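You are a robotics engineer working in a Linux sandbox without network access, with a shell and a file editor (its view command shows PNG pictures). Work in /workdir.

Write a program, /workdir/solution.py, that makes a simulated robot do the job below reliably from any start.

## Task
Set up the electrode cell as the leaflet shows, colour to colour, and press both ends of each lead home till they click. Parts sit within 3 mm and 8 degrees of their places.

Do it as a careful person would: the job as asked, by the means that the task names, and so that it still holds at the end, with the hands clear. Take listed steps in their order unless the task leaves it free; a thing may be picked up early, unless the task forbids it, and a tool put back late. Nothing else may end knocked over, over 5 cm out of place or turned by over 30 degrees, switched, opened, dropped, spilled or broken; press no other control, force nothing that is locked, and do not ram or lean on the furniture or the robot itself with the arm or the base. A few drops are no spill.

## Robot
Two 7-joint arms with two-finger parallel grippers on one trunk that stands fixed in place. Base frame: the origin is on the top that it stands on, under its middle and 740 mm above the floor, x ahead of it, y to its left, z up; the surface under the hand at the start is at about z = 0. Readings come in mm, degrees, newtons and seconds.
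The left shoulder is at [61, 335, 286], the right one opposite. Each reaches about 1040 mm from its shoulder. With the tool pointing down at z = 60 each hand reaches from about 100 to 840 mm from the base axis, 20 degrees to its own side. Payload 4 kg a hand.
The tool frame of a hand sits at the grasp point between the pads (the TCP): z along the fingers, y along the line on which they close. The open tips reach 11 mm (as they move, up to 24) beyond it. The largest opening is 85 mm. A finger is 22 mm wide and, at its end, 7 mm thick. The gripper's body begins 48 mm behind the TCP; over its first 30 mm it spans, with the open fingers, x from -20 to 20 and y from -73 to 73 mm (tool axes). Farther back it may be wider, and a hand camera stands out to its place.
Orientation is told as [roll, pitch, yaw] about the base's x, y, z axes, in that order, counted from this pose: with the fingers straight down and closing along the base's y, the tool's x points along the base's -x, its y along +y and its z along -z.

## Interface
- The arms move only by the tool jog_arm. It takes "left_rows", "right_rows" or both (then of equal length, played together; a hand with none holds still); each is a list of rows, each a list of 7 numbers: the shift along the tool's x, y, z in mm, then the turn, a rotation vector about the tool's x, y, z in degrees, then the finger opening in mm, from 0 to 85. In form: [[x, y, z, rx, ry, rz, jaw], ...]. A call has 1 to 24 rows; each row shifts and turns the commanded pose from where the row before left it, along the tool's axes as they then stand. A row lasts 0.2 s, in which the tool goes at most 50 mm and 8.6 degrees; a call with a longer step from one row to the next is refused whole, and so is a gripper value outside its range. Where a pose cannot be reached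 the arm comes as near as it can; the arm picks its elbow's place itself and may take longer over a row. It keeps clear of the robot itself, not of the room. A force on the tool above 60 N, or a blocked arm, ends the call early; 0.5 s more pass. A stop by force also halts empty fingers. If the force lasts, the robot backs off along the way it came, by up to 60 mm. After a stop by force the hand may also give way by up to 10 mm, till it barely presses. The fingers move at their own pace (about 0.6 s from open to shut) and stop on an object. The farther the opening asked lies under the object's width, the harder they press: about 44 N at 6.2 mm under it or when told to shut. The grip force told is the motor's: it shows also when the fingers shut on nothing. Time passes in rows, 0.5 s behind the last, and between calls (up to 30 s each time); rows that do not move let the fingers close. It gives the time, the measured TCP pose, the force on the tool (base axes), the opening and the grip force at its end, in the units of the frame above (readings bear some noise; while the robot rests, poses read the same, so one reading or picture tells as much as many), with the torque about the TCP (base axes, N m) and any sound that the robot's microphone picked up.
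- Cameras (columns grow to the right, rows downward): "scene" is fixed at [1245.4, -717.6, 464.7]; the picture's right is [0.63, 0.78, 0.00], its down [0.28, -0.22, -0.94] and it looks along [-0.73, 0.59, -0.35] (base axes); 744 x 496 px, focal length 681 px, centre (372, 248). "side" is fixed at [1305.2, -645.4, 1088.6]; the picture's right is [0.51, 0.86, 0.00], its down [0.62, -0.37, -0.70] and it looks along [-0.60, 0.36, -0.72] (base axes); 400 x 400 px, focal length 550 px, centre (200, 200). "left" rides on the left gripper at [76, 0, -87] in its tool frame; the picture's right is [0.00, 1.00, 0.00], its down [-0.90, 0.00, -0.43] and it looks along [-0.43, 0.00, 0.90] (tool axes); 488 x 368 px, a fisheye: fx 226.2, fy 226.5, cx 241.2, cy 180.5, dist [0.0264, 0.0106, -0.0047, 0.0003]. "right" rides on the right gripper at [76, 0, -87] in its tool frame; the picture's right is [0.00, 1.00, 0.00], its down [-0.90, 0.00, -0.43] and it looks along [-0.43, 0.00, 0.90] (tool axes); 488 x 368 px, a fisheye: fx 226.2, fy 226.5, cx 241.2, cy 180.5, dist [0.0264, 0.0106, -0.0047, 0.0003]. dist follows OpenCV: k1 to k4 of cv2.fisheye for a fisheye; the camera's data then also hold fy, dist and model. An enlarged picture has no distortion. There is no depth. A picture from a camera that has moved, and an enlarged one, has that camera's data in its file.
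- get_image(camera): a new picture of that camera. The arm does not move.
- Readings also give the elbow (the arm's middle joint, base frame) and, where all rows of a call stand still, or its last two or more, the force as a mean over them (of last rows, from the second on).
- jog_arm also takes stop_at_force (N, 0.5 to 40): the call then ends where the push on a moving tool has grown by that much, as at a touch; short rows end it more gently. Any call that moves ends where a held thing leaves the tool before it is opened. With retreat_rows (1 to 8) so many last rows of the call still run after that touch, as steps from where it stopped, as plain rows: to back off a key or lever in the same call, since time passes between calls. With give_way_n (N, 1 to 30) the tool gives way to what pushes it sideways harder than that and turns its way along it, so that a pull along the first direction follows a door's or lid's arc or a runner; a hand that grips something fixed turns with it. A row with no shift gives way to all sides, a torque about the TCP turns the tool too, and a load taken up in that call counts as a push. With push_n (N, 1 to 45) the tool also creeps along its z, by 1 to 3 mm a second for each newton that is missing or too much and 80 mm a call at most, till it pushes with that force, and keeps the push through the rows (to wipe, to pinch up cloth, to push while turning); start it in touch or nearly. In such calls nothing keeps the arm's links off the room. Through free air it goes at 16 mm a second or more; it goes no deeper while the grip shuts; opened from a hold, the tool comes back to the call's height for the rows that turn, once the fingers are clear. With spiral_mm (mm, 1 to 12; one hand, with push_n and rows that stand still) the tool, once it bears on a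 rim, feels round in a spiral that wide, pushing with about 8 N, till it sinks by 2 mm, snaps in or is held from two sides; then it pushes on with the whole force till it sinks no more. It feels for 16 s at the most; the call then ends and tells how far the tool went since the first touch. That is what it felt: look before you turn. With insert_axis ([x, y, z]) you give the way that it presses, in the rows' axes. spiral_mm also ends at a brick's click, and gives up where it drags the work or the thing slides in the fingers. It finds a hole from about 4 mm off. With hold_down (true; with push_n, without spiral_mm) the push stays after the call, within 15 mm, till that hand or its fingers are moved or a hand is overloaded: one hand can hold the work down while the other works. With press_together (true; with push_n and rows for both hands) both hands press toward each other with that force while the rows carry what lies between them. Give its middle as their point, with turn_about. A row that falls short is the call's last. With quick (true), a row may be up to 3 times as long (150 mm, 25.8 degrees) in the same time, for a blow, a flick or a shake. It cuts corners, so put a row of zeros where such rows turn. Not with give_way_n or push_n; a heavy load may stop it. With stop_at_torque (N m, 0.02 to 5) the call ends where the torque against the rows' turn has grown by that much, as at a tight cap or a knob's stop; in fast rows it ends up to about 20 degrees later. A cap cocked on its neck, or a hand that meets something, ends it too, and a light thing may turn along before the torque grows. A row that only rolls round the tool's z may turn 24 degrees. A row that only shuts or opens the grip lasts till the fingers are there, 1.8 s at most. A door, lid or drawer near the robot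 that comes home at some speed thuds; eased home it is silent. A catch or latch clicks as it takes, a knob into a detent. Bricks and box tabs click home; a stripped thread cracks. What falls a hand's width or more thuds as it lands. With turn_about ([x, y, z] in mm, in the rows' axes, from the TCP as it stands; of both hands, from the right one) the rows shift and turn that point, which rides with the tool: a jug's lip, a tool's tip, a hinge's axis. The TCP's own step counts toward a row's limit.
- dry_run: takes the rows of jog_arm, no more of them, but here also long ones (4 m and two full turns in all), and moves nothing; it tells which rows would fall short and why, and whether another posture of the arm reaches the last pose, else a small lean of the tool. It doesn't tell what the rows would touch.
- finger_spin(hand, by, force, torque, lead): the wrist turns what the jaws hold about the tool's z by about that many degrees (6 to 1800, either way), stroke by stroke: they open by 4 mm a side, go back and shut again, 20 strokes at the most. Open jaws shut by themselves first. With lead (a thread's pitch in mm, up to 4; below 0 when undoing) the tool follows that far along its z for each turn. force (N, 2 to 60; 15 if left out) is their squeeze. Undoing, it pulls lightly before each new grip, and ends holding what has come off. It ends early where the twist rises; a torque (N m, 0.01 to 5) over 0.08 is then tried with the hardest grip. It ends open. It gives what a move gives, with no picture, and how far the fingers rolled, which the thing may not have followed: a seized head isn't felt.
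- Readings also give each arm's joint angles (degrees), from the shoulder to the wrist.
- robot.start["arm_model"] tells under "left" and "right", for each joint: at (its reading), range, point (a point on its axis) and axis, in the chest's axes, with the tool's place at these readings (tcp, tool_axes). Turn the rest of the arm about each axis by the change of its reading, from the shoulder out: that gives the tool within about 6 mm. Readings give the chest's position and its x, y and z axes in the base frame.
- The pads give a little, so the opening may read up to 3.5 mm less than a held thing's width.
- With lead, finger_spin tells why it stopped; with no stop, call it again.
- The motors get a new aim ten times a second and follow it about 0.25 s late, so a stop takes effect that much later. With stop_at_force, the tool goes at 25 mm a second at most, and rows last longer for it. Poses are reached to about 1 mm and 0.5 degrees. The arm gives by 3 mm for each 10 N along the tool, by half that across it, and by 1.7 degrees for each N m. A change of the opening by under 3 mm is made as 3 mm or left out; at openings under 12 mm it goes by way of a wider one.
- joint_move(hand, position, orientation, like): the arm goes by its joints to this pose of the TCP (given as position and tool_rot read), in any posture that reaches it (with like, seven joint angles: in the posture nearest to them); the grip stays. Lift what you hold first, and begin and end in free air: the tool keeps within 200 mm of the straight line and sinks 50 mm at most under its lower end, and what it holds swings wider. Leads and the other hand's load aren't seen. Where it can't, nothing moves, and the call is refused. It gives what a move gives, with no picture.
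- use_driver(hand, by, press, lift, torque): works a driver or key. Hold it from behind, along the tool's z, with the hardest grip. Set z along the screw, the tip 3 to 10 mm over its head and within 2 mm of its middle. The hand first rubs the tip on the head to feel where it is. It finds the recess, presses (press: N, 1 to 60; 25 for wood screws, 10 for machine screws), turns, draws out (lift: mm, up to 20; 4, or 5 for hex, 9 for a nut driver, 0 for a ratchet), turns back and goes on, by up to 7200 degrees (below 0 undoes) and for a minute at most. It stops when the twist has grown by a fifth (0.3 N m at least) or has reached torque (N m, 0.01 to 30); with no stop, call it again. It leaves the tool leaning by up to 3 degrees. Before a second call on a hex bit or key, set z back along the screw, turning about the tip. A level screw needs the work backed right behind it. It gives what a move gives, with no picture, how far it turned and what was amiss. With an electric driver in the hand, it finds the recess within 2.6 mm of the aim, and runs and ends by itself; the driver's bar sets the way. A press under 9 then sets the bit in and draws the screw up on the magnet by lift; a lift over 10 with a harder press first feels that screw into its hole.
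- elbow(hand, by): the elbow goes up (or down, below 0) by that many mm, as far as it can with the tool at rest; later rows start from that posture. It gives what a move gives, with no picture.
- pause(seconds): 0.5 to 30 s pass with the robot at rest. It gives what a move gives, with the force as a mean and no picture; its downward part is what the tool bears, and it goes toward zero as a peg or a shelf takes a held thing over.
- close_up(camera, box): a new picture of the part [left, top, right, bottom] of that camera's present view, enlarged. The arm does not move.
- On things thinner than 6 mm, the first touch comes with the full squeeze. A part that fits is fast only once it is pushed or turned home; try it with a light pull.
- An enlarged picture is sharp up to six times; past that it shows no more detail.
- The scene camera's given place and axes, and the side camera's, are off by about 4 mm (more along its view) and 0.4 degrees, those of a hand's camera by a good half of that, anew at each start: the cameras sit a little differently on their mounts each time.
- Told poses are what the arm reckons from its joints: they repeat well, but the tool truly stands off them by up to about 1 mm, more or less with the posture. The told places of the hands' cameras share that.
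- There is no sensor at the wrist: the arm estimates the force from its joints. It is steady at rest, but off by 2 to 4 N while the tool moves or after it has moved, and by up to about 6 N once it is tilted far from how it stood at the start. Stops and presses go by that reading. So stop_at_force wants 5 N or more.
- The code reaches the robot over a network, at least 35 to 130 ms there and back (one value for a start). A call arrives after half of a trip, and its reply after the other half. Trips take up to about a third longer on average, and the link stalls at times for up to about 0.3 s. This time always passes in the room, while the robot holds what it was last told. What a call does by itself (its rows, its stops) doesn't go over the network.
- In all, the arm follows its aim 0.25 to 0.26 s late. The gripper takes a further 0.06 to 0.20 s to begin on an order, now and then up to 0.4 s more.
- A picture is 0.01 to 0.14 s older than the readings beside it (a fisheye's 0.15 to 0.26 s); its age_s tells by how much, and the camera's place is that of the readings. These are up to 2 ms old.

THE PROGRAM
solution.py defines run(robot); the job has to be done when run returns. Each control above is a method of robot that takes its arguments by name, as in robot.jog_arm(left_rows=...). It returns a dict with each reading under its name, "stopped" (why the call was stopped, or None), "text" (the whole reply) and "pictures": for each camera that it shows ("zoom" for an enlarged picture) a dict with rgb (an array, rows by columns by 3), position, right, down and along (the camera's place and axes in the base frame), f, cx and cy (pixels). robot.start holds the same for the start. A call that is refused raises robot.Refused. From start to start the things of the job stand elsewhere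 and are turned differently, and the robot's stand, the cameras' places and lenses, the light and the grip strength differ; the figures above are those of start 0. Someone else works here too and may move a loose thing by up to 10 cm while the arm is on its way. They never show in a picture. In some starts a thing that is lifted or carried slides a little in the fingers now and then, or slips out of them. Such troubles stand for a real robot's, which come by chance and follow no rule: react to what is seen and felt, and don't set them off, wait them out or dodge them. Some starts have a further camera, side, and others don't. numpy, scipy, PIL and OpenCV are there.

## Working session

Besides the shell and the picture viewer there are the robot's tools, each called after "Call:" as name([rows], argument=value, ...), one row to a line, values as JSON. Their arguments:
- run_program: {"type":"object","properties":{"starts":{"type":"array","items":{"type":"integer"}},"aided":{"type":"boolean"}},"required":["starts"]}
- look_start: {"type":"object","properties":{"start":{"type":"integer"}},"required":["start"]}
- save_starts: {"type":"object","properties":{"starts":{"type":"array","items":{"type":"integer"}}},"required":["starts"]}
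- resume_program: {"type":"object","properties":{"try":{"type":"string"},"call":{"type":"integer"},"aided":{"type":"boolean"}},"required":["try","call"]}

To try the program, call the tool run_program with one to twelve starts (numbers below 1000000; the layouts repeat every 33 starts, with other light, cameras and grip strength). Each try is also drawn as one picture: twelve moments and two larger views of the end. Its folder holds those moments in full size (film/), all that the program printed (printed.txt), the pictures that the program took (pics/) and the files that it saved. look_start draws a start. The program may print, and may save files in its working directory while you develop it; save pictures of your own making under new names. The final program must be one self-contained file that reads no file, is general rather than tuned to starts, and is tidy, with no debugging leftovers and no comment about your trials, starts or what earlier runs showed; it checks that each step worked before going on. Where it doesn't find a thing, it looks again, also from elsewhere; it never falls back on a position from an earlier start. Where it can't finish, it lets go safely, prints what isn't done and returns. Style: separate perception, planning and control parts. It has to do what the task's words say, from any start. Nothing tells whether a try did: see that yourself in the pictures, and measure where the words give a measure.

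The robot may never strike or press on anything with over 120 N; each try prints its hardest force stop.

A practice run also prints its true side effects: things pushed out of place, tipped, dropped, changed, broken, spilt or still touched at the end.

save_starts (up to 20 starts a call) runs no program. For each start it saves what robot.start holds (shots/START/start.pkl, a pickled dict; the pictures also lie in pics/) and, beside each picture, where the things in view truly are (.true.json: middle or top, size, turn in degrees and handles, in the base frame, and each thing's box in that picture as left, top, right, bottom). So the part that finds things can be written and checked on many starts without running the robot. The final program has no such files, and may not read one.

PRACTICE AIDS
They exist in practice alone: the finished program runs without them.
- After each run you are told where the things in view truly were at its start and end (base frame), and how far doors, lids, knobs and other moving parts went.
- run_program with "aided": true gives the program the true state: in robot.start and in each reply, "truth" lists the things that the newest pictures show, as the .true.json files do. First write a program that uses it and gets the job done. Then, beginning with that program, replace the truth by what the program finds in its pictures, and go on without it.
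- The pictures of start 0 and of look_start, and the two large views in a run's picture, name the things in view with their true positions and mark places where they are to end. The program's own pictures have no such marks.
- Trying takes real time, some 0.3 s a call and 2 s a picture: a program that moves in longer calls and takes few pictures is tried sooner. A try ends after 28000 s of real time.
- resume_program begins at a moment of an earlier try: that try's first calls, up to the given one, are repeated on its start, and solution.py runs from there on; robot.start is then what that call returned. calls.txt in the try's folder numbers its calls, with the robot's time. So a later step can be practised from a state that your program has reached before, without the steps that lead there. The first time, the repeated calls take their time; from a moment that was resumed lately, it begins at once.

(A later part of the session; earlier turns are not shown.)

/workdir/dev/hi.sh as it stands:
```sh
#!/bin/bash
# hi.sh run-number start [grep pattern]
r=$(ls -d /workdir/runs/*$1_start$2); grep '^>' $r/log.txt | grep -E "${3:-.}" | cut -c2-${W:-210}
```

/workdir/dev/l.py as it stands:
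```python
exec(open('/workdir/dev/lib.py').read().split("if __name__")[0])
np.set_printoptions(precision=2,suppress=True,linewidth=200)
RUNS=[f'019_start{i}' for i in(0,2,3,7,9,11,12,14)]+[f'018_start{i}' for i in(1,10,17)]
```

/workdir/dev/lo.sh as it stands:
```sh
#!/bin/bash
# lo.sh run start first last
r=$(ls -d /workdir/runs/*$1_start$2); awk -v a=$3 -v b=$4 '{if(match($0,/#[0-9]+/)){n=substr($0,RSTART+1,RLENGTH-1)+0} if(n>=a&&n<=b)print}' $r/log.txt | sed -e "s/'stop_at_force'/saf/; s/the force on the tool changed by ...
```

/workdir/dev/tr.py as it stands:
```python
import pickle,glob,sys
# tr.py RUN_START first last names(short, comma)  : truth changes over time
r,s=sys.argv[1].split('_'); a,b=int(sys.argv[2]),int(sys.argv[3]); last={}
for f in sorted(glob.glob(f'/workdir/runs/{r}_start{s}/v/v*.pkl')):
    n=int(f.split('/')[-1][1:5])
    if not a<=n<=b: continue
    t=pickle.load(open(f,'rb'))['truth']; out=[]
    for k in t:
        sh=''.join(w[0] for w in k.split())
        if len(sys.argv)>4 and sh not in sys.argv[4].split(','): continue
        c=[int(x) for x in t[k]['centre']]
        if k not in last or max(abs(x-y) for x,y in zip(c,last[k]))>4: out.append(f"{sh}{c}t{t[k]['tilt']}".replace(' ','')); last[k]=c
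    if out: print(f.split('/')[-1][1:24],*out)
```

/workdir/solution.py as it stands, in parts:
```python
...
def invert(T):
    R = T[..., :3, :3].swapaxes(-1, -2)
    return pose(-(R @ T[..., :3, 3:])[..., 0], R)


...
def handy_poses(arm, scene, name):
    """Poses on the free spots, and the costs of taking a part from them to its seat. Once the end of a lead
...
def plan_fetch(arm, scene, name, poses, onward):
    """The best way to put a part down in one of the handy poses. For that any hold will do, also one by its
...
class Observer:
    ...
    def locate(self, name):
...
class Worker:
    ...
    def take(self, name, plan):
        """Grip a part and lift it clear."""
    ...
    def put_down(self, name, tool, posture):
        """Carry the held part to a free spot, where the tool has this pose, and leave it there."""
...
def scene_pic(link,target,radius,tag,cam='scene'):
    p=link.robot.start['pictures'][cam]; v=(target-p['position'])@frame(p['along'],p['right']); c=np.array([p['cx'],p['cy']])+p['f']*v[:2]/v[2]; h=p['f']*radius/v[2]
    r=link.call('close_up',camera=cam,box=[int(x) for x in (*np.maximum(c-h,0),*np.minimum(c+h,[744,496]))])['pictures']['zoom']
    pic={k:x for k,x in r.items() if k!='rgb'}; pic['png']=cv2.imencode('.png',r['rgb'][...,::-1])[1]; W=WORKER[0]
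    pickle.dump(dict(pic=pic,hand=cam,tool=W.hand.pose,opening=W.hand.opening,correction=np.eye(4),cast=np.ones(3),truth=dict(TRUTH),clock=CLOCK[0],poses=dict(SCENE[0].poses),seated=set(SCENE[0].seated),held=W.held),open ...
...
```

View /tmp/v.png

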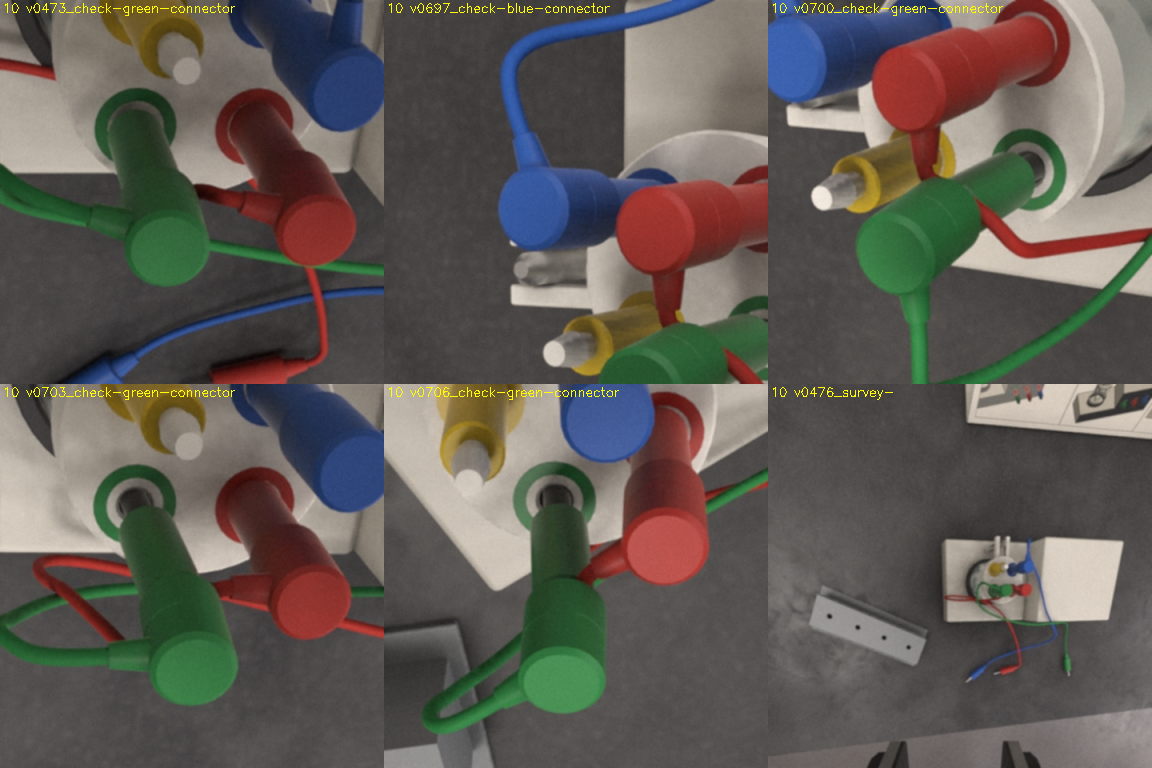

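```bash
cd /workdir && W=175 dev/hi.sh 042 39 'check|TROUBLE|press_home|insert|hoist |fetch |plan_install' | awk '/connector|plug/' | head -70
```

```text
 #276 plan_install blue connector = Plan(inf) 
 #276 plan_fetch blue connector = Plan(inf) 
 #282 plan_hoist blue connector = Hoist(inf) 
#282 attempt blue connector TROUBLE the hand can't get at the blue connector true#282 [845, -43, 8] y78 t90
 #291 check blue connector = False [843.  -46.3   6.1]z[0.97, -0.25, 0.04]y75.6  true#291 [845, -43, 8] y78 t90 
 #301 plan_install blue connector = Plan(inf) 
 #301 plan_fetch blue connector = Plan(inf) 
 #307 plan_hoist blue connector = Hoist(inf) 
#307 attempt blue connector TROUBLE the hand can't get at the blue connector true#307 [845, -43, 8] y78 t90
 #316 plan_install red connector = Plan(16.0 tilt 90 G[ -3.3  21.8 -10.5] to [ 565.7 -131.7  147.4]z[-0.0, -0.01, 1.0]y-165.6) 
 #316 plan_fetch red connector = Plan(10.0 tilt 90 G[ -3.2  21.5 -14.5] to [ 618.  -298.2    7.5]z[1.0, 0.08, 0.0]y94.8) 
 #334 fetch red connector  
 #343 plan_install red connector = Plan(16.1 tilt 90 G[  1.7  21.7 -12.5] to [ 565.7 -131.7  147.4]z[-0.0, -0.01, 1.0]y-150.6) 
 #343 plan_fetch red connector = Plan(10.0 tilt 90 G[ -1.8  18.3 -14.5] to [ 618.  -298.2    7.5]z[1.0, -0.01, 0.0]y89.5) 
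 #361 fetch red connector  
 #370 plan_install red connector = Plan(13.0 tilt 75 G[-1.2 20.8 -4.9] to [ 565.7 -131.7  147.4]z[-0.0, -0.01, 1.0]y-155.6) 
 #370 plan_fetch red connector = Plan(10.0 tilt 90 G[ -5.   21.5 -10.5] to [ 618.  -298.2    7.5]z[1.0, 0.02, 0.0]y91.0) 
 #380 lay_out red connector TROUBLE the arm was stopped on its way true#380 [613, -286, 8] y87 t90
#380 attempt red connector TROUBLE the arm was stopped on its way true#380 [613, -286, 8] y87 t90
 #389 plan_install green connector = Plan(5.7 tilt -75 G[-2.4 20.9 -4.9] to [ 541.2 -130.5  147.2]z[-0.0, 0.01, 1.0]y154.3) 
 #426 insert green connector = True 
 #430 check green connector = True [ 541.2 -131.   146.8]z[0.01, -0.02, 1.0]y154.1 d[ 0.3 -0.3 -0.1] true#430 [540, -129, 147] y153 t0 
 #439 check red connector = False 
 #451 plan_install red connector = Plan(23.9 tilt 90 G[  2.4  20.1 -10.5] to [ 565.7 -131.7  147.4]z[-0.0, -0.01, 1.0]y-150.6) 
 #451 plan_fetch red connector = Plan(14.6 tilt 90 G[  2.4  20.2 -12.5] to [ 618.  -298.2    7.5]z[1.0, -0.07, 0.0]y86.0) 
 #457 plan_hoist red connector = Hoist(4.9 at [ 618.2 -261.6   24. ] hang 52 to [ 677.9 -333.3   76.5]) 
 #471 hoist red connector  
 #483 plan_fetch red connector = Plan(7.9 tilt 90 G[  1.7  18.9 -10.5] to [ 617.9 -333.2    7.5]z[0.97, -0.23, 0.0]y76.4) 
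 #501 fetch red connector  
 #510 plan_install red connector = Plan(14.7 tilt 90 G[ -9.4  18.4 -10.5] to [ 565.7 -131.7  147.4]z[-0.0, -0.01, 1.0]y174.4) 
 #510 plan_fetch red connector = Plan(7.9 tilt 90 G[ -9.4  18.4 -10.5] to [ 617.9 -333.2    7.5]z[0.99, -0.15, 0.0]y81.4) 
 #528 fetch red connector  
 #537 plan_install red connector = Plan(11.2 tilt 75 G[-2.3 20.8 -4.9] to [ 565.7 -131.7  147.4]z[-0.0, -0.01, 1.0]y-155.6) 
 #576 insert red connector = True 
 #580 check red connector = True [ 569.1 -131.   147.6]z[-0.0, 0.02, 1.0]y-155.8 d[3.3 0.3 0.7] true#580 [567, -132, 148] y-169 t2 
 #589 check blue connector = False [843.2 -46.4   6. ]z[0.97, -0.25, 0.03]y75.6  true#589 [845, -43, 8] y78 t90 
 #599 plan_install blue connector = Plan(inf) 
 #599 plan_fetch blue connector = Plan(9.8 tilt 120 G[  1.1  20.8 -12.5] to [ 438.1 -257.7    7.5]z[0.3, -0.95, 0.0]y17.3) 
 #617 fetch blue connector  
 #626 plan_install blue connector = Plan(11.2 tilt -30 G[14.7  7.  15.7] to [ 567.5 -105.5  146.9]z[-0.0, -0.01, 1.0]y59.4) 
 #626 plan_fetch blue connector = Plan(8.3 tilt 90 G[ 21.8   6.1 -10.5] to [ 438.1 -257.7    7.5]z[0.45, -0.9, 0.0]y26.5) 
 #664 insert blue connector = True 
 #668 check blue connector = True [ 568.4 -103.8  146.8]z[0.01, -0.01, 1.0]y59.5 d[ 0.9  2.2 -0.9] true#668 [571, -101, 148] y67 t2 
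 #693 plan_install green plug = Plan(13.5 tilt -75 G[21.  -6.9 10.9] to [ 656.5 -192.9   47.8]z[-0.01, -1.0, -0.0]y179.7) 
 #693 plan_fetch green plug = Plan(4.4 tilt -60 G[21.4 -7.  10. ] to [ 737.9 -299.1    6. ]z[-0.71, -0.7, 0.0]y134.4) 
 #711 fetch green plug  
 #720 plan_install green plug = Plan(5.1 tilt -90 G[ 14.6 -14.4   9. ] to [ 656.5 -192.9   47.8]z[-0.01, -1.0, -0.0]y179.7) 
 #765 insert green plug = True 
 #768 check green plug = True [ 656.9 -192.5   48.2]z[0.0, -1.0, -0.0]y0.1 d[-0.1  0.1  1.4] true#768 [658, -189, 48] y179 t90 
 #780 plan_install red plug = Plan(18.8 tilt 90 G[21.7  6.8  9. ] to [ 698.6 -193.    47.8]z[-0.01, -1.0, -0.0]y-0.4) 
 #780 plan_fetch red plug = Plan(13.3 tilt 90 G[20.6  6.5 -1. ] to [ 617.8 -333.3    6. ]z[0.85, 0.52, 0.0]y121.6) 
 #786 plan_hoist red plug = Hoist(9.6 at [ 646.  -251.3   27.8] hang 80 to [ 677.8 -333.6  104.5]) 
 #804 fetch red plug  
 #813 plan_install red plug = Plan(19.4 tilt 90 G[ 8.8 18.6 11. ] to [ 698.6 -193.    47.8]z[-0.01, -1.0, -0.0]y-0.3) 
 #813 plan_fetch red plug = Plan(13.2 tilt 90 G[ 8.8 18.6 -1. ] to [ 617.8 -333.3    6. ]z[0.87, 0.49, 0.0]y119.3) 
 #819 plan_hoist red plug = Hoist(6.0 at [ 680.2 -268.6   37.2] hang 128 to [ 677.8 -333.6  152.5]) 
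 #834 hoist red plug  
 #847 plan_install red plug = Plan(8.6 tilt -90 G[  0.6 -22.2   7. ] to [ 698.6 -193.    47.8]z[-0.01, -1.0, -0.0]y179.7) 
 #891 insert red plug = True 
 #894 check red plug = True [ 697.8 -197.1   48.4]z[-0.01, -1.0, 0.0]y-0.7 d[ 0.5 -3.7  1.9] true#894 [699, -191, 48] y180 t91 
 #931 press_home red plug = True 
 #934 check red plug = True [ 697.8 -197.1   48.5]z[-0.01, -1.0, 0.0]y-0.9 d[0.  0.1 0. ] true#934 [699, -191, 48] y179 t90 
#934 attempt red plug TROUBLE the red plug doesn't click true#934 [699, -191, 48] y179 t90
 #940 check red plug = True [ 697.5 -195.4   48.1]z[-0.02, -1.0, 0.0]y-1.0 d[-0.2  1.7 -0.4] true#940 [699, -191, 48] y179 t90 
 #978 press_home red plug = True 
 #981 check red plug = True [ 697.7 -194.8   48.2]z[-0.01, -1.0, -0.0]y-0.6 d[0.2 0.6 0.1] true#981 [699, -191, 48] y179 t90 
 #993 plan_install blue plug = Plan(3.1 tilt 75 G[ -9.7 -18.8   8.7] to [ 739.5 -195.5   47.8]z[-0.02, -1.0, -0.0]y179.1) 
 #1041 insert blue plug = True 
 #1044 check blue plug = True [ 739.4 -195.8   48. ]z[-0.02, -1.0, -0.0]y-1.1 d[-0.2 -0.5  0.3] true#1044 [741, -192, 48] y21 t91 
#1053 check blue connector = False [ 568.8 -104.4  146.7]z[0.01, -0.01, 1.0]y58.8  true#1053 [556, -284, 13] y-93 t110 
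```

```bash
cd /workdir && python3 dev/tr.py 042_39 660 1060 bc,be,cl,rc,gc,bp,p,re,ge 2>&1 | head -40; W=175 dev/hi.sh 042 39 '#(99[0-9]|10[0-4][0-9]) '; W=150 dev/lo.sh 042 39 993 1015
```

```text
0668_check-blue-connect gc[556,-118,65]t0 cl[556,-105,98]t0 ge[543,-131,106]t2 re[570,-131,106]t3 be[569,-104,106]t0 gc[538,-132,148]t2 rc[568,-133,148]t2 bc[571,-101,148]t2 bp[443,-317,6]t90 p[630,-118,56]t0
0807_inspect_end-red-pl gc[557,-127,70]t73 cl[589,-209,53]t114 ge[572,-209,26]t111 re[600,-208,26]t112 be[597,-241,37]t118 gc[560,-246,12]t111 rc[587,-244,10]t111 bc[594,-278,19]t118
0837_attempt-red-plug.p cl[637,-264,40]t92 ge[617,-241,26]t96 re[629,-261,10]t94 be[595,-281,22]t107 gc[575,-245,23]t96 rc[588,-263,8]t92 bc[555,-288,11]t107 bp[448,-316,6]t90
0859_sight-red-plug.pkl cl[633,-254,42]t96 ge[613,-235,21]t99 be[593,-275,25]t110 gc[572,-242,16]t99
1006_sight-blue-plug.pk ge[624,-233,22]t95 gc[582,-239,20]t95 bp[739,-223,48]t95
1044_check-blue-plug.pk bp[741,-192,48]t91
 #993 inspect_end blue plug = True [ 446.7 -314.     6.8]z[-0.21, 0.97, 0.1]y15.0 d[4.3 1.5 0.7] true#993 [448, -316, 6] y12 t90 
 #993 plan_install blue plug = Plan(3.1 tilt 75 G[ -9.7 -18.8   8.7] to [ 739.5 -195.5   47.8]z[-0.02, -1.0, -0.0]y179.1) 
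  #997 refine blue plug = True [ 446.3 -314.2    6.8]z[-0.21, 0.97, 0.1]y15.3 d[-0.4 -0.1  0. ] true#997 [448, -316, 6] y12 t90 
 #1002 take blue plug  
  #1007 sight blue plug = [-1.8  1.1 22.4]z[0.99, 0.0, -0.14]y86.0 
  #1011 sight blue plug = [-1.5  1.3 22.5]z[0.99, 0.0, -0.12]y86.8 
  #1015 hold_down   
  #1039 let_go blue plug  [ 739.5 -195.3   47.7]z[-0.02, -1.0, 0.01]y179.2  true#1039 [741, -192, 48] y21 t91 
  #1041 park   
 #1041 insert blue plug = True 
 #1044 check blue plug = True [ 739.4 -195.8   48. ]z[-0.02, -1.0, -0.0]y-1.1 d[-0.2 -0.5  0.3] true#1044 [741, -192, 48] y21 t91 
#1044 attempt blue plug  cpu6
> #993 inspect_end blue plug = True [ 446.7 -314.     6.8]z[-0.21, 0.97, 0.1]y15.0 d[4.3 1.5 0.7] true#993 [448, -316, 6] y12 t90 
> #993 plan_install blue plug = Plan(3.1 tilt 75 G[ -9.7 -18.8   8.7] to [ 739.5 -195.5   47.8]z[-0.02, -1.0, -0.0]y179.1) 
  #994 t1560.3 r1 [434.5, -293.8, 172.8] [-2, -23, -57] F [-1.1, 0.6, 1.4] o 20.5  
  #995 t1562.8 r9 [443.1, -296.7, 88.4] [0, -9, -78] F [-1.2, 0.6, 0.8] o 20.5  
>      share 0.57
>  #997 refine blue plug = True [ 446.3 -314.2    6.8]z[-0.21, 0.97, 0.1]y15.3 d[-0.4 -0.1  0. ] true#997 [448, -316, 6] y12 t90 
  #998 t1565.6 r5 [442.8, -301.1, 64.2] [0, -9, -78] F [-1.3, 1.6, 1.0] o 20.5 {saf: 6.0} 
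  #999 t1567.9 r4 [443.3, -304.3, 47.8] [0, -9, -78] F [-1.7, 1.0, 0.3] o 20.5 {saf: 6.0} 
  #1000 t1570.1 r8 [445.4, -308.2, 29.1] [0, -9, -78] F [-1.4, 0.8, 1.1] o 20.5 {saf: 6.0} 
  #1001 t1571.1 r1 [445.2, -308.0, 28.8] [0, -9, -78] F [-1.3, 0.8, 1.1] o 12.1  
  #1002 t1573.1 r7 [446.2, -307.9, 64.5] [0, -9, -78] F [-1.0, 1.1, -0.8] o 12.1 {saf: 12} 
> #1002 take blue plug  
  #1003 t1578.6 r24 [639.5, -256.8, 203.6] [-18, 16, 149] F [-3.5, 1.0, 1.4] o 12.1  
  #1004 t1582.6 r13 [726.9, -233.6, 65.8] [-34, -12, 97] F [-3.3, 0.7, 1.4] o 12.1  
>      share 0.63
>      share 0.76
>      share 0.62
>  #1007 sight blue plug = [-1.8  1.1 22.4]z[0.99, 0.0, -0.14]y86.0 
>   sight moved [ 1.   1.1 -0.3] 7deg
  #1008 t1588.2 r13 [738.1, -230.5, 69.8] [-3, -8, 89] F [-2.2, 0.8, -0.4] o 12.1  
>      share 0.82
>      share 0.76
>      share 0.54
>  #1011 sight blue plug = [-1.5  1.3 22.5]z[0.99, 0.0, -0.12]y86.8 
>   sight moved [0.3 0.2 0.1] 1deg
  #1012 t1591.0 l1 [300.7, 270.8, 499.8] [0, 0, -150] F [1.0, 1.7, 0.9] o 0.0  
  #1013 t1595.5 l17 [719.9, -62.3, 136.6] [22, -21, -94] F [0.1, 0.5, 1.2] o 0.0  
  #1014 t1599.3 l15 [732.2, -74.0, 110.9] [22, -21, -94] F [-0.3, 2.0, 2.6] o 0.0 {saf: 6.0} ["STOP 15 (left hand): the force on the tool changed by a
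  #1015 t1600.3 l2 [736.1, -76.4, 110.3] [23, -21, -94] F [-5.4, 6.2, 14.1] o 0.0 {'push_n': 25, 'hold_down': True} 
>  #1015 hold_down   
```

```bash
cd /workdir && W=150 dev/lo.sh 042 39 786 805; RAW=1 python3 dev/ov.py 3 0.8 042_39:0774,0777,0780,0783,0790,0807
```

```text
> #786 inspect_cord red plug = z[2, 6, 14, 19, 23, 29, 36, 40, 44, 51, 59] e[1, 1, 1, 2, 1, 1, 5, 3, 1, 2, 2] [ 613.5 -269.6    5.1]z[0.85, 0.52, -0.1
> #786 plan_hoist red plug = Hoist(9.6 at [ 646.  -251.3   27.8] hang 80 to [ 677.8 -333.6  104.5]) 
  #787 t1239.5 r1 [545.4, -225.2, 162.9] [8, 20, -148] F [-2.8, 1.2, 1.7] o 20.1  
  #788 t1242.2 r9 [620.5, -264.4, 86.6] [0, -6, -148] F [-1.9, 0.1, 0.8] o 20.1  
>      share 0.58
>   #790 refine red plug = True [ 613.1 -269.     5.1]z[0.84, 0.52, -0.11]y101.7 d[-0.4  0.6  0. ] true#790 [613, -270, 6] y-57 t90 
  #791 t1245.0 r5 [618.6, -265.6, 62.4] [0, -6, -148] F [-0.6, -0.5, 1.1] o 20.1 {saf: 6.0} 
  #792 t1246.4 r4 [615.7, -267.4, 47.7] [0, -7, -148] F [-0.9, 0.1, 0.4] o 20.1 {saf: 6.0} 
  #793 t1248.8 r9 [614.8, -267.9, 26.8] [0, -6, -148] F [-0.9, -0.2, 1.4] o 20.1 {saf: 6.0} 
  #794 t1249.8 r1 [614.8, -267.8, 26.7] [0, -6, -148] F [-0.9, 0.0, 1.4] o 12.1  
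  #795 t1252.6 r7 [614.4, -268.1, 60.6] [0, -7, -148] F [-1.2, -0.7, -0.1] o 12.1 {saf: 12} 
>  #795 take red plug  
  #796 t1255.2 r10 [617.9, -333.5, 62.8] [0, 0, -148] F [-0.8, -0.1, 0.7] o 12.1  
  #797 t1257.0 r2 [617.7, -333.4, 57.2] [0, 0, -148] F [-1.1, 0.6, -0.2] o 12.1 {saf: 6.0} 
  #798 t1257.8 r1 [617.7, -333.3, 52.6] [0, 0, -149] F [-1.2, 1.0, 0.2] o 12.1 {saf: 6.0} 
  #799 t1261.2 r14 [618.0, -333.3, 28.3] [0, 0, -148] F [-2.4, 1.0, 4.3] o 12.1 {saf: 6.0} 
  #800 t1262.0 r1 [617.8, -333.4, 28.8] [0, 0, -148] F [-0.9, 1.5, -0.3] o 12.1  
  #801 t1263.0 r1 [617.8, -333.4, 28.9] [0, 0, -148] F [-0.9, 1.3, -0.1] o 23.9  
  #802 t1264.9 r3 [617.1, -333.0, 47.8] [0, 0, -148] F [-1.2, 0.5, -1.0] o 23.9  
  #803 t1265.8 r1 [616.9, -333.3, 78.8] [0, 0, -148] F [-1.7, 1.0, -1.1] o 23.9  
  #804 t1266.7 r1 [617.1, -333.3, 78.8] [0, 0, -148] F [-1.7, 0.9, -0.9] o 45.3  
>   #804 let_go red plug  [ 618.1 -333.1    7.1]z[0.85, 0.53, 0.0]y121.9  true#804 [618, -333, 6] y-60 t90 
>  #804 put_down red plug  
> #804 fetch red plug  
  #805 t1270.0 r13 [553.9, -373.1, 156.1] [-16, 7, 178] F [-2.1, -0.1, 0.6] o 45.3  
```

View /tmp/v.png

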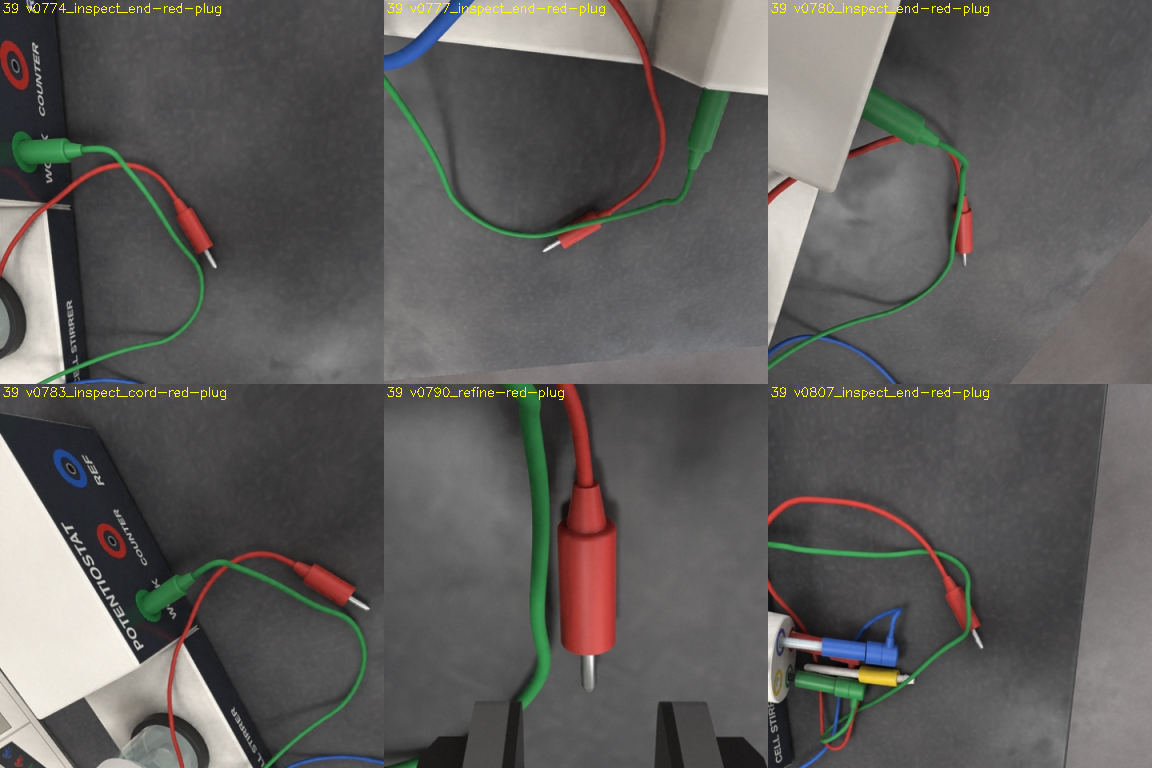

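```bash
cd /workdir && W=175 dev/hi.sh 042 44 'check|TROUBLE|press|insert|hoist |fetch |plan_install|sight' | awk '/connector|plug|press|sight/' | sed -n 1,48p; python3 dev/tr.py 042_44 300 560 bc,be,cl,rc,gc,bp,p,re,ge 2>&1 | head -20
```

```text
     press [ 0.6 -0.4  0. ] 2.5:5 2.5:6
 #289 plan_install blue connector = Plan(6.8 tilt -75 G[ 0.7 21.  -4.9] to [633.  104.9 147. ]z[-0.0, -0.0, 1.0]y136.7) 
  #317 sight blue connector = [-9.5 -0.7 18.9]z[-0.97, 0.0, -0.26]y89.6 
   sight moved [ 0.6 -0.7  0.3] 0deg err [-7.7 -7.2] true tilt 21 believed 0
     press [ 0.2 -0.4 -0. ] 4.3:0 3.9:2 3.7:6 3.6:7
     press [-0.2 -0.5 -0. ] 4.1:0 3.7:1 3.6:4 3.5:5 3.3:7
     press [-0.2 -0.3 -0. ] 4.4:0 4.1:2 3.8:5 3.7:7
     press [-0.3 -0.6 -0. ] 5.2:0 4.1:2 3.8:4 3.7:5 3.4:8
 #352 insert blue connector TROUBLE the blue connector doesn't go in true#352 [637, 115, 172] y132 t22
  #362 sight blue connector = [-9.3 -0.2 19.4]z[-0.97, -0.0, -0.26]y89.7 
   sight moved [0.2 0.5 0.6] 0deg err [-6.4 -7.8] true tilt 21 believed 0
     press [ 0.6 -0.5  0. ] 3.9:0 3.5:1 3.2:4 3.1:5 3.0:8
     press [ 0.2 -0.4 -0. ] 4.9:0 3.2:1 2.9:3 2.8:5 2.7:8
     press [0.4 1.  0. ] 3.9:0 3.6:1 3.2:3 3.1:5 3.0:8
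     press [-0.1 -0.2 -0. ] 3.9:0 3.6:1 3.4:4 3.1:7
 #398 insert blue connector TROUBLE the blue connector doesn't go in true#398 [649, 120, 117] y103 t90
#399 attempt blue connector TROUBLE the blue connector has slipped out true#399 [649, 120, 117] y103 t90
 #408 check blue connector = False 
#495 attempt blue connector TROUBLE the blue connector isn't found true#495 [649, 120, 117] y103 t90
 #504 plan_install red connector = Plan(7.0 tilt 75 G[-2.  20.9 -4.9] to [632.2 131.7 147.2]z[-0.0, 0.01, 1.0]y81.6) 
 #504 plan_fetch red connector = Plan(5.9 tilt 75 G[-2.  21.  -6.9] to [640.7 258.6   7.5]z[-0.17, 0.98, 0.0]y-170.0) 
 #522 insert red connector TROUBLE the hand finds no way true#522 [578, 227, 233] y89 t37
  #529 sight red connector = [ 9.3  0.7 16.6]z[0.95, -0.0, -0.3]y-88.4 
   sight moved [-0.3  0.7 -1.7] 3deg err [ 0.8 -0.6] true tilt 3 believed 3
     press [-0.2 -0.3  0. ] 4.1:0 3.0:-0 1.2:2 0.4:3 -0.4:5
     press [-0.3 -0.2  0. ] 10.9:5 9.4:5 9.0:6 8.4:9 7.8:11 4.0:10!
 #548 insert red connector = True 
 #552 check red connector = True [632.9 132.8 147.2]z[0.01, -0.0, 1.0]y46.2 d[ 0.7  1.3 -0.4] true#552 [634, 134, 148] y37 t2 
 #565 plan_install green connector = Plan(18.2 tilt 60 G[-2.7 21.  -0.3] to [659.4 131.6 147.9]z[-0.0, -0.01, 1.0]y-28.3) 
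 #565 plan_fetch green connector = Plan(12.8 tilt -135 G[ -2.5  19.4 -16.1] to [460.6 297.9   7.5]z[-0.16, -0.99, 0.0]y-9.4) 
 #583 fetch green connector  
 #592 plan_install green connector = Plan(13.6 tilt -75 G[-1.3 20.9 -6.9] to [659.4 131.6 147.9]z[-0.0, -0.01, 1.0]y-18.3) 
 #592 plan_fetch green connector = Plan(12.8 tilt -75 G[-1.3 20.9 -6.9] to [460.6 297.9   7.5]z[-0.14, -0.99, 0.0]y-8.0) 
  #611 sight green connector = [-12.5   0.1  17.6]z[-0.97, -0.0, -0.26]y91.2 
   sight moved [-0.8  0.1 -0.7] 0deg err [ 0.2 -0.7] true tilt 1 believed 0
 #615 insert green connector TROUBLE something is in the hand's way true#615 [662, 131, 173] y-26 t1
  #619 sight green connector = [-12.3   0.6  16.9]z[-0.96, -0.01, -0.27]y91.3 
   sight moved [ 0.2  0.5 -0.7] 1deg err [ 0.8 -0.3] true tilt 1 believed 0
 #623 insert green connector TROUBLE something is in the hand's way true#623 [662, 131, 172] y-26 t1
  #627 sight green connector = [-12.4   2.   17.2]z[-0.95, -0.01, -0.31]y91.5 
   sight moved [-0.1  1.4  0.3] 2deg err [0.6 0.5] true tilt 2 believed 2
 #631 insert green connector TROUBLE something is in the hand's way true#631 [662, 131, 173] y-27 t2
#632 attempt green connector TROUBLE something is in the hand's way true#632 [662, 130, 173] y-27 t2
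 #650 check green connector = False [463.6 296.2   9.6]z[-0.15, -0.99, 0.03]y-8.8  true#650 [466, 293, 9] y9 t88 
 #659 plan_install green connector = Plan(14.1 tilt 90 G[  9.9  18.4 -10.5] to [659.4 131.6 147.9]z[-0.0, -0.01, 1.0]y16.7) 
 #659 plan_fetch green connector = Plan(12.6 tilt 90 G[ 10.1  18.7 -14.5] to [520.4 333.1   7.5]z[0.14, -0.99, 0.0]y8.3) 
  #690 sight green connector = [10.7 -1.4 20. ]z[1.0, -0.0, 0.04]y-88.8 
   sight moved [-0.4 -1.4 -0.8] 2deg err [-0.5  0.7] true tilt 6 believed 3
0307_sight-blue-connect gc[645,118,65]t0 cl[646,106,98]t0 ge[659,131,106]t0 re[632,131,106]t0 be[632,105,106]t0 gc[349,326,7]t90 rc[618,227,7]t90 bc[637,115,172]t22 bp[724,395,6]t90 p[570,118,56]t0
0402_check-blue-connect bc[649,120,117]t90
0528_sight-red-connecto rc[633,134,174]t3
0552_check-red-connecto rc[634,134,148]t2
```

```bash
cd /workdir && ls runs/042_start44/v | grep -E 'v0(28|29|30|31|35|36|40)'; python3 dev/ov.py 4 0.6 042_44:0293,0307,0308,0312,0317,0354,0362,0402;  W=150 dev/lo.sh 042 44 289 318 | grep -v share | cut -c1-130
```

```text
v0280_check-green-electrode.pkl
v0283_inspect_end-blue-connector.pkl
v0286_inspect_end-blue-connector.pkl
v0289_inspect_end-blue-connector.pkl
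v0293_refine-blue-connector.pkl
v0307_sight-blue-connector.pkl
v0308_farsight-blue-connector.pkl
v0311_sight-blue-connector.pkl
v0314_sight-blue-connector.pkl
v0317_sight-blue-connector.pkl
v0355_sight-blue-connector.pkl
v0356_farsight-blue-connector.pkl
v0359_sight-blue-connector.pkl
v0362_sight-blue-connector.pkl
v0402_check-blue-connector.pkl
v0405_check-blue-connector.pkl
v0408_check-blue-connector.pkl
> #289 inspect_end blue connector = True [361.   52.6   6.9]z[-0.58, 0.82, -0.01]y-144.6 d[ 0.4 -3.5 -0.8] true#289 [357, 50, 7] y
> #289 plan_install blue connector = Plan(6.8 tilt -75 G[ 0.7 21.  -4.9] to [633.  104.9 147. ]z[-0.0, -0.0, 1.0]y136.7) 
  #290 t478.0 l1 [345.0, 100.7, 166.9] [17, -18, -156] F [1.2, 1.4, 0.0] o 21.5  
  #291 t481.5 l14 [355.0, 60.9, 84.1] [0, 16, 125] F [-0.1, -0.5, 0.8] o 21.5  
>  #293 refine blue connector = True [361.2  52.6   6.9]z[-0.58, 0.81, -0.01]y-144.4 d[0.2 0.  0. ] true#293 [357, 50, 7] y-144 t9
  #294 t484.4 l5 [358.3, 56.2, 60.7] [0, 16, 125] F [-0.7, 0.3, -0.3] o 21.5 {saf: 6.0} 
  #295 t485.6 l3 [361.5, 53.4, 47.7] [0, 16, 125] F [0.0, -0.3, -0.2] o 21.5 {saf: 6.0} 
  #296 t488.1 l9 [363.2, 48.1, 27.5] [0, 15, 126] F [-0.8, -0.5, -0.2] o 21.5 {saf: 6.0} 
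  #297 t489.3 l1 [363.2, 48.2, 27.5] [0, 15, 126] F [-0.8, -0.7, -0.2] o 14.8  
  #298 t491.4 l7 [363.5, 48.6, 62.6] [0, 15, 126] F [0.3, -0.6, -1.1] o 14.5 {saf: 12} 
> #298 take blue connector  
  #299 t496.8 l24 [262.2, 3.6, 542.3] [27, -67, -147] F [-0.2, 0.9, -0.8] o 10.7  
  #300 t498.0 l2 [254.1, -0.7, 583.8] [1, -75, -121] F [-1.0, 0.5, -0.1] o 10.7  
  #301 t503.7 l24 [477.3, 165.7, 580.0] [0, 26, 142] F [-0.4, 0.5, 0.7] o 10.7  
  #302 t509.3 l24 [699.7, 333.4, 576.3] [-1, -75, 46] F [0.8, 0.0, -0.8] o 10.7  
  #304 t516.1 l13 [699.4, 332.6, 387.0] [-1, -75, 46] F [0.2, -1.3, -0.8] o 10.7  
> #304 lay_out blue connector  
  #305 t518.6 l9 [617.6, 90.8, 167.7] [1, -75, 45] F [1.3, -0.2, -1.3] o 10.7  
  #309 t524.1 r16 [650.3, -35.4, 268.2] [-31, 24, -124] F [-0.1, 0.3, 0.6] o 85.3  
  #312 t529.9 r18 [594.7, 15.7, 305.3] [32, -9, -36] F [-0.1, -0.9, 0.3] o 85.3  
  #315 t534.5 r12 [503.3, 113.9, 380.4] [29, -16, -88] F [0.7, -1.0, 3.2] o 85.3  
>  #317 sight blue connector = [-9.5 -0.7 18.9]z[-0.97, 0.0, -0.26]y89.6 
>   sight moved [ 0.6 -0.7  0.3] 0deg err [-7.7 -7.2] true tilt 21 believed 0
  #318 t536.7 l1 [617.6, 90.9, 165.8] [0, -75, 45] F [1.4, -0.4, -0.5] o 10.7  
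```

View /tmp/v.png

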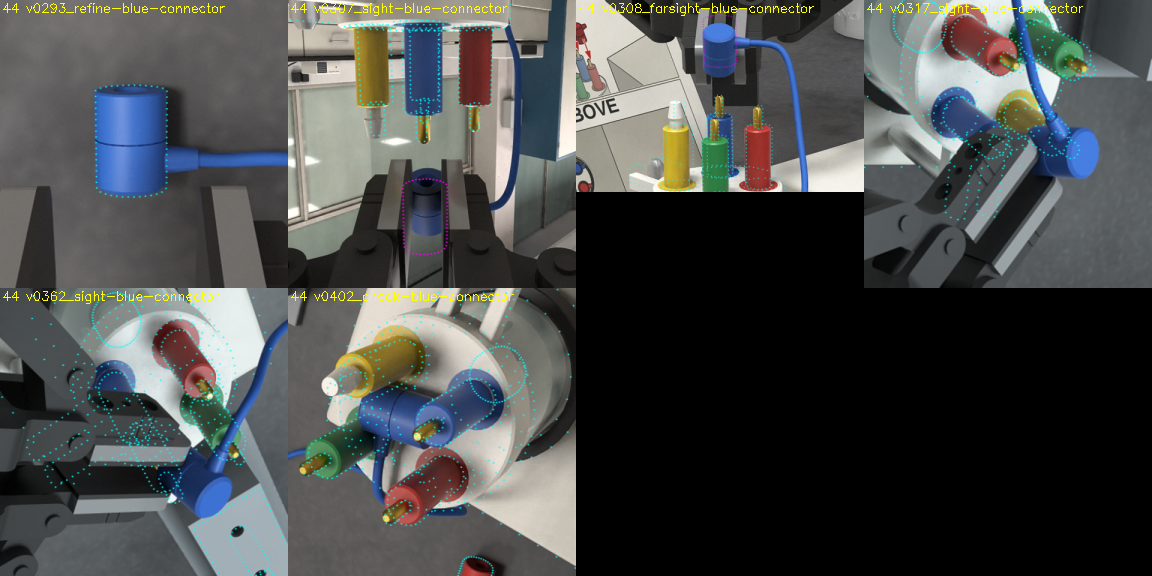

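```bash
cd /workdir && W=170 dev/hi.sh 043 38 | grep -v share | head -24; grep -n heard runs/043_start38/log.txt | cut -c1-170 | head; python3 dev/tr.py 043_38 0 200 gc,gp,rc,rp,bc,bp | head; cat dev/x11.py
```

```text
      ends ['green connector', 'green plug']  [0, 167, 121]
 #279 inspect_end green connector = True [ 737.3 -246.2    8.6]z[0.25, 0.97, -0.02]y165.4 d[3.2 5.2 0.9] true#279 [734, -246, 7] y167 t90 cpu4
 #279 plan_install green connector = Plan(9.6 tilt -90 G[  1.7  18.9 -10.5] to [ 440.3 -130.2  147.8]z[-0.0, -0.0, 1.0]y168.5) 
 #279 plan_fetch green connector = Plan(4.5 tilt 90 G[  1.7  18.8 -16.5] to [ 640.1 -297.4    7.5]z[0.25, 0.97, 0.0]y165.5) 
   #283 refine green connector = True [ 738.2 -245.6    8.5]z[0.24, 0.97, -0.03]y166.1 d[ 0.9  0.6 -0.1] true#283 [734, -246, 7] y167 t90 
  #290 take green connector TROUBLE the fingers don't hold the green connector true#290 [1254, 426, -729] y-178 t140
 #290 fetch green connector TROUBLE the fingers don't hold the green connector true#290 [1254, 426, -729] y-178 t140
#290 attempt green connector TROUBLE the fingers don't hold the green connector true#290 [1254, 426, -729] y-178 t140
 #299 check green connector = False [ 738.2 -245.6    8.5]z[0.24, 0.97, -0.03]y166.1  true#299 [1254, 426, -729] y-178 t140 
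      ends []  [45, 0, 115]
 #308 inspect_end green connector = False [ 738.2 -245.6    8.5]z[0.24, 0.97, -0.03]y166.1  true#308 [1254, 426, -729] y-178 t140 
      ends []  [51, 42, 75]
 #317 inspect_end green connector = False 
 #329 survey  = [4] 
 #341 survey  = [4] 
      ends []  [56, 39, 69]
 #350 inspect_end green connector = False 
#350 attempt green connector TROUBLE the green connector isn't found true#350 [1254, 426, -729] y-178 t140
 #359 check green connector = False 
 #371 survey  = [4] 
 #383 survey  = [4] 
#383 attempt green connector TROUBLE the green connector isn't found true#383 [1254, 426, -729] y-178 t140
 #392 check green connector = False 
 #404 survey  = [4] 
16:  #288 t438.3 jog_a r1 [733.4, -261.4, 27.4] [0, -2, -105] F [0.7, -0.5, 0.6] o 5.5 {'stop_at_force': 6.0} ['heard: thud, thud, thud']
def go(job):
    S=job.scene
    scene_pic(job.hand.link,np.array([700,-150,0.]),300,'before')
    try: job.install(['green connector'])
    finally: scene_pic(job.hand.link,np.array([700,-150,0.]),300,'after')
```

```bash
cd /workdir && W=170 dev/lo.sh 043 38 279 290 | grep -v share; ls runs/043_start38/v | head -8;  RAW=1 python3 dev/ov.py 3 0.8 043_38:0269,0273,0276,0279,0283
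```

```text
> #279 inspect_end green connector = True [ 737.3 -246.2    8.6]z[0.25, 0.97, -0.02]y165.4 d[3.2 5.2 0.9] true#279 [734, -246, 7] y167 t90 cpu4
> #279 plan_install green connector = Plan(9.6 tilt -90 G[  1.7  18.9 -10.5] to [ 440.3 -130.2  147.8]z[-0.0, -0.0, 1.0]y168.5) 
> #279 plan_fetch green connector = Plan(4.5 tilt 90 G[  1.7  18.8 -16.5] to [ 640.1 -297.4    7.5]z[0.25, 0.97, 0.0]y165.5) 
  #280 t426.7 r1 [639.4, -255.0, 145.7] [36, -21, -86] F [2.4, 0.0, -1.3] o 21.6  
  #281 t429.9 r9 [733.7, -260.9, 88.6] [0, -2, -105] F [1.0, 0.4, 0.6] o 21.6  
>   #283 refine green connector = True [ 738.2 -245.6    8.5]z[0.24, 0.97, -0.03]y166.1 d[ 0.9  0.6 -0.1] true#283 [734, -246, 7] y167 t90 
  #284 t432.7 r5 [734.5, -261.3, 63.3] [0, -2, -105] F [0.3, -0.3, 0.4] o 21.6 {saf: 6.0} 
  #285 t434.1 r4 [734.2, -259.9, 48.1] [0, -1, -105] F [-0.7, 0.3, -0.1] o 21.6 {saf: 6.0} 
  #286 t436.5 r9 [733.4, -261.4, 27.4] [0, -2, -105] F [0.8, -0.5, 0.6] o 21.6 {saf: 6.0} 
  #287 t437.5 r1 [733.4, -261.4, 27.3] [0, -2, -105] F [0.7, -0.4, 0.6] o 5.5  
  #288 t438.3 r1 [733.4, -261.4, 27.4] [0, -2, -105] F [0.7, -0.5, 0.6] o 5.5 {saf: 6.0} ['heard: thud, thud, thud']
  #289 t439.4 r1 [733.4, -261.4, 27.4] [0, -2, -105] F [0.7, -0.4, 0.5] o 22.3  
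  #290 t441.4 r6 [734.3, -259.8, 87.4] [0, -2, -104] F [1.0, 0.5, 0.5] o 22.3  
>  #290 take green connector TROUBLE the fingers don't hold the green connector true#290 [1254, 426, -729] y-178 t140
> #290 fetch green connector TROUBLE the fingers don't hold the green connector true#290 [1254, 426, -729] y-178 t140
>#290 attempt green connector TROUBLE the fingers don't hold the green connector true#290 [1254, 426, -729] y-178 t140
plan279.pk
start.pk
v0270_before.pkl
v0273_inspect_end-green-connector.pkl
v0276_inspect_end-green-connector.pkl
v0279_inspect_end-green-connector.pkl
v0283_refine-green-connector.pkl
v0293_check-green-connector.pkl
```

View /tmp/v.png

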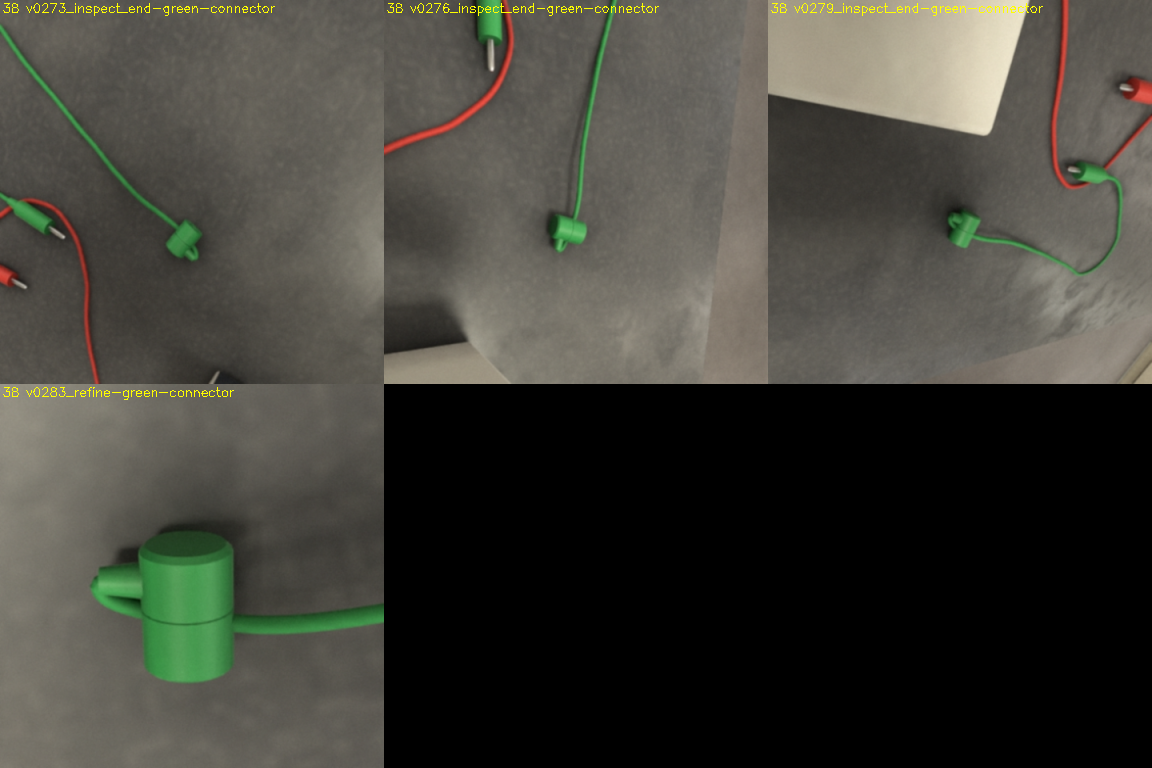

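```bash
cd /workdir && cat dev/res.py; cat > dev/x12.py <<'EOF'
def go(job):
    S=job.scene
    scene_pic(job.hand.link,np.array([700,-150,0.]),400,'before')
    n='green plug'
    try:
        job.observer.locate(n)
        poses,onward=handy_poses(job.hand.arm,S,n)
        plan=plan_fetch(job.hand.arm,S,n,poses,onward)
        job.worker.take(n,plan)
        scene_pic(job.hand.link,np.array([700,-150,0.]),400,'held')
        job.worker.put_down(n, plan.goal @ invert(job.worker.held), plan.place_posture)
    finally: scene_pic(job.hand.link,np.array([700,-150,0.]),400,'after')
EOF
ls runs/042_start38/v | grep -E 'v02[56]'; python3 dev/res.py 042_38 267 dev/x12.py; tail -5 solution.py | cut -c1-200
```

```text
# res.py RUN_START DUMPNUMBER script.py : solution.py that goes on from the state of that dump; script defines go(job)
import sys,glob,pickle,base64,numpy as np,subprocess
r,n,script=sys.argv[1:4]; run=glob.glob('/workdir/runs/*'+r.replace('_','_start'))[0]; st=int(r.split('_')[1])
d=pickle.load(open(glob.glob(f'{run}/v/v{int(n):04d}_*.pkl')[0],'rb')); d.pop('pic')
try: s=pickle.load(open(f'{run}/v/start.pk','rb'))
except FileNotFoundError:
    s=pickle.load(open(f'/workdir/shots/{st}/start.pkl','rb'))
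s={k:s[k] for k in('arm_model','chest position','chest axes','pictures')}
for p in s['pictures'].values(): p['rgb']=p['rgb'].shape if hasattr(p['rgb'],'shape') else p['rgb']
blob=base64.b64encode(pickle.dumps((d,s,int(n)),4)).decode()
body=''.join(open(f).read() for f in sorted(glob.glob('/workdir/src/*.py'))+['/workdir/dev/dbg.py',script])
open('/workdir/solution.py','w').write(body+f'''
import base64
class Fake:
    def __init__(s,robot,start): s.robot,s.start=robot,start
    def __getattr__(s,k): return getattr(s.robot,k)
def _run(robot):
    d,s,n=pickle.loads(base64.b64decode("{blob}"))
    for p in s['pictures'].values(): p['rgb']=np.zeros(p['rgb'],np.uint8)
    job=Job(Fake(robot,{{**robot.start,**robot.pause(seconds=0.5),**s}})); COUNT[0]=n+2
    job.hand.correction,job.hand.cast=d['correction'],d['cast']; S=job.scene
    S.poses.update(d['poses']); S.seated=set(d['seated'])
    for name in S.seated: S.unrack(name)
    for k,v in d.get('scene',{{}}).items(): setattr(S,k,v)
    if d.get('far') is not None: job.observer.scene_camera.correction=d['far']
    S.other_arm=job.helper.hand.solids()
    go(job)
''')
v0254_in_hand-green-electrode.pkl
v0256_refine-lid.pkl
v0267_check-green-electrode.pkl
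    for name in S.seated: S.unrack(name)
    for k,v in d.get('scene',{}).items(): setattr(S,k,v)
    if d.get('far') is not None: job.observer.scene_camera.correction=d['far']
    S.other_arm=job.helper.hand.solids()
    go(job)
```

Call:
resume_program(try="042_start38", call=267, aided=true)

```text
start 38: the program ran to its end; ended at 449 s after 32 calls; force stops 0; side effects: green clip on the floor; green plug on the floor; picture: runs/044_start38/film.png
truly, at the start (base frame, mm): glass cell middle [289.0, -285.0, 30.0], turned 67.0 degrees; stirring magnet middle [608.0, -212.0, 6.0], turned -109.0 degrees; cell lid middle [421.0, -255.0, 11.0], turned -99.0 degrees; green electrode middle [268.0, -156.0, 51.0], turned -19.0 degrees; red electrode middle [192.0, -130.0, 51.0], turned -19.0 degrees; blue electrode middle [306.0, -168.0, 51.0], turned -19.0 degrees; yellow gas tube middle [230.0, -143.0, 52.0], turned -19.0 degrees; green connector middle [734.0, -246.0, 7.0], turned 167.0 degrees; green plug middle [843.0, -203.0, 6.0], turned -91.0 degrees; red connector middle [655.0, -10.0, 8.0], turned -27.0 degrees; red plug middle [859.0, -147.0, 6.0], turned 96.0 degrees; blue connector middle [518.0, 28.0, 8.0], turned 86.0 degrees; blue plug middle [801.0, -18.0, 6.0], turned 96.0 degrees; leaflet middle [594.0, 219.0, 133.0], turned -1.0 degrees; potentiostat middle [530.0, -118.0, 56.0], turned 0.0 degrees; blue lead middle [682.0, -11.0, 4.0]
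truly, at the end (base frame, mm): glass cell middle [455.0, -118.0, 65.0], turned 13.0 degrees; stirring magnet middle [454.0, -118.0, 45.0], turned -104.0 degrees; cell lid middle [455.0, -105.0, 98.0], turned -2.0 degrees; green electrode middle [440.0, -130.0, 106.0], turned -92.0 degrees; red electrode middle [467.0, -131.0, 106.0], turned -112.0 degrees; blue electrode middle [468.0, -104.0, 106.0], turned -52.0 degrees; yellow gas tube middle [441.0, -103.0, 107.0], turned -120.0 degrees; green connector middle [730.0, -228.0, -732.0], turned 116.0 degrees; green plug middle [758.0, -532.0, -734.0], turned -83.0 degrees; red connector middle [655.0, -10.0, 8.0], turned -27.0 degrees; red plug middle [859.0, -146.0, 6.0], turned 104.0 degrees; blue connector middle [518.0, 28.0, 8.0], turned 86.0 degrees; blue plug middle [801.0, -18.0, 6.0], turned 96.0 degrees; red lead middle [786.0, -133.0, 3.0]; potentiostat middle [530.0, -118.0, 56.0], turned 0.0 degrees; blue lead middle [682.0, -11.0, 4.0]
```

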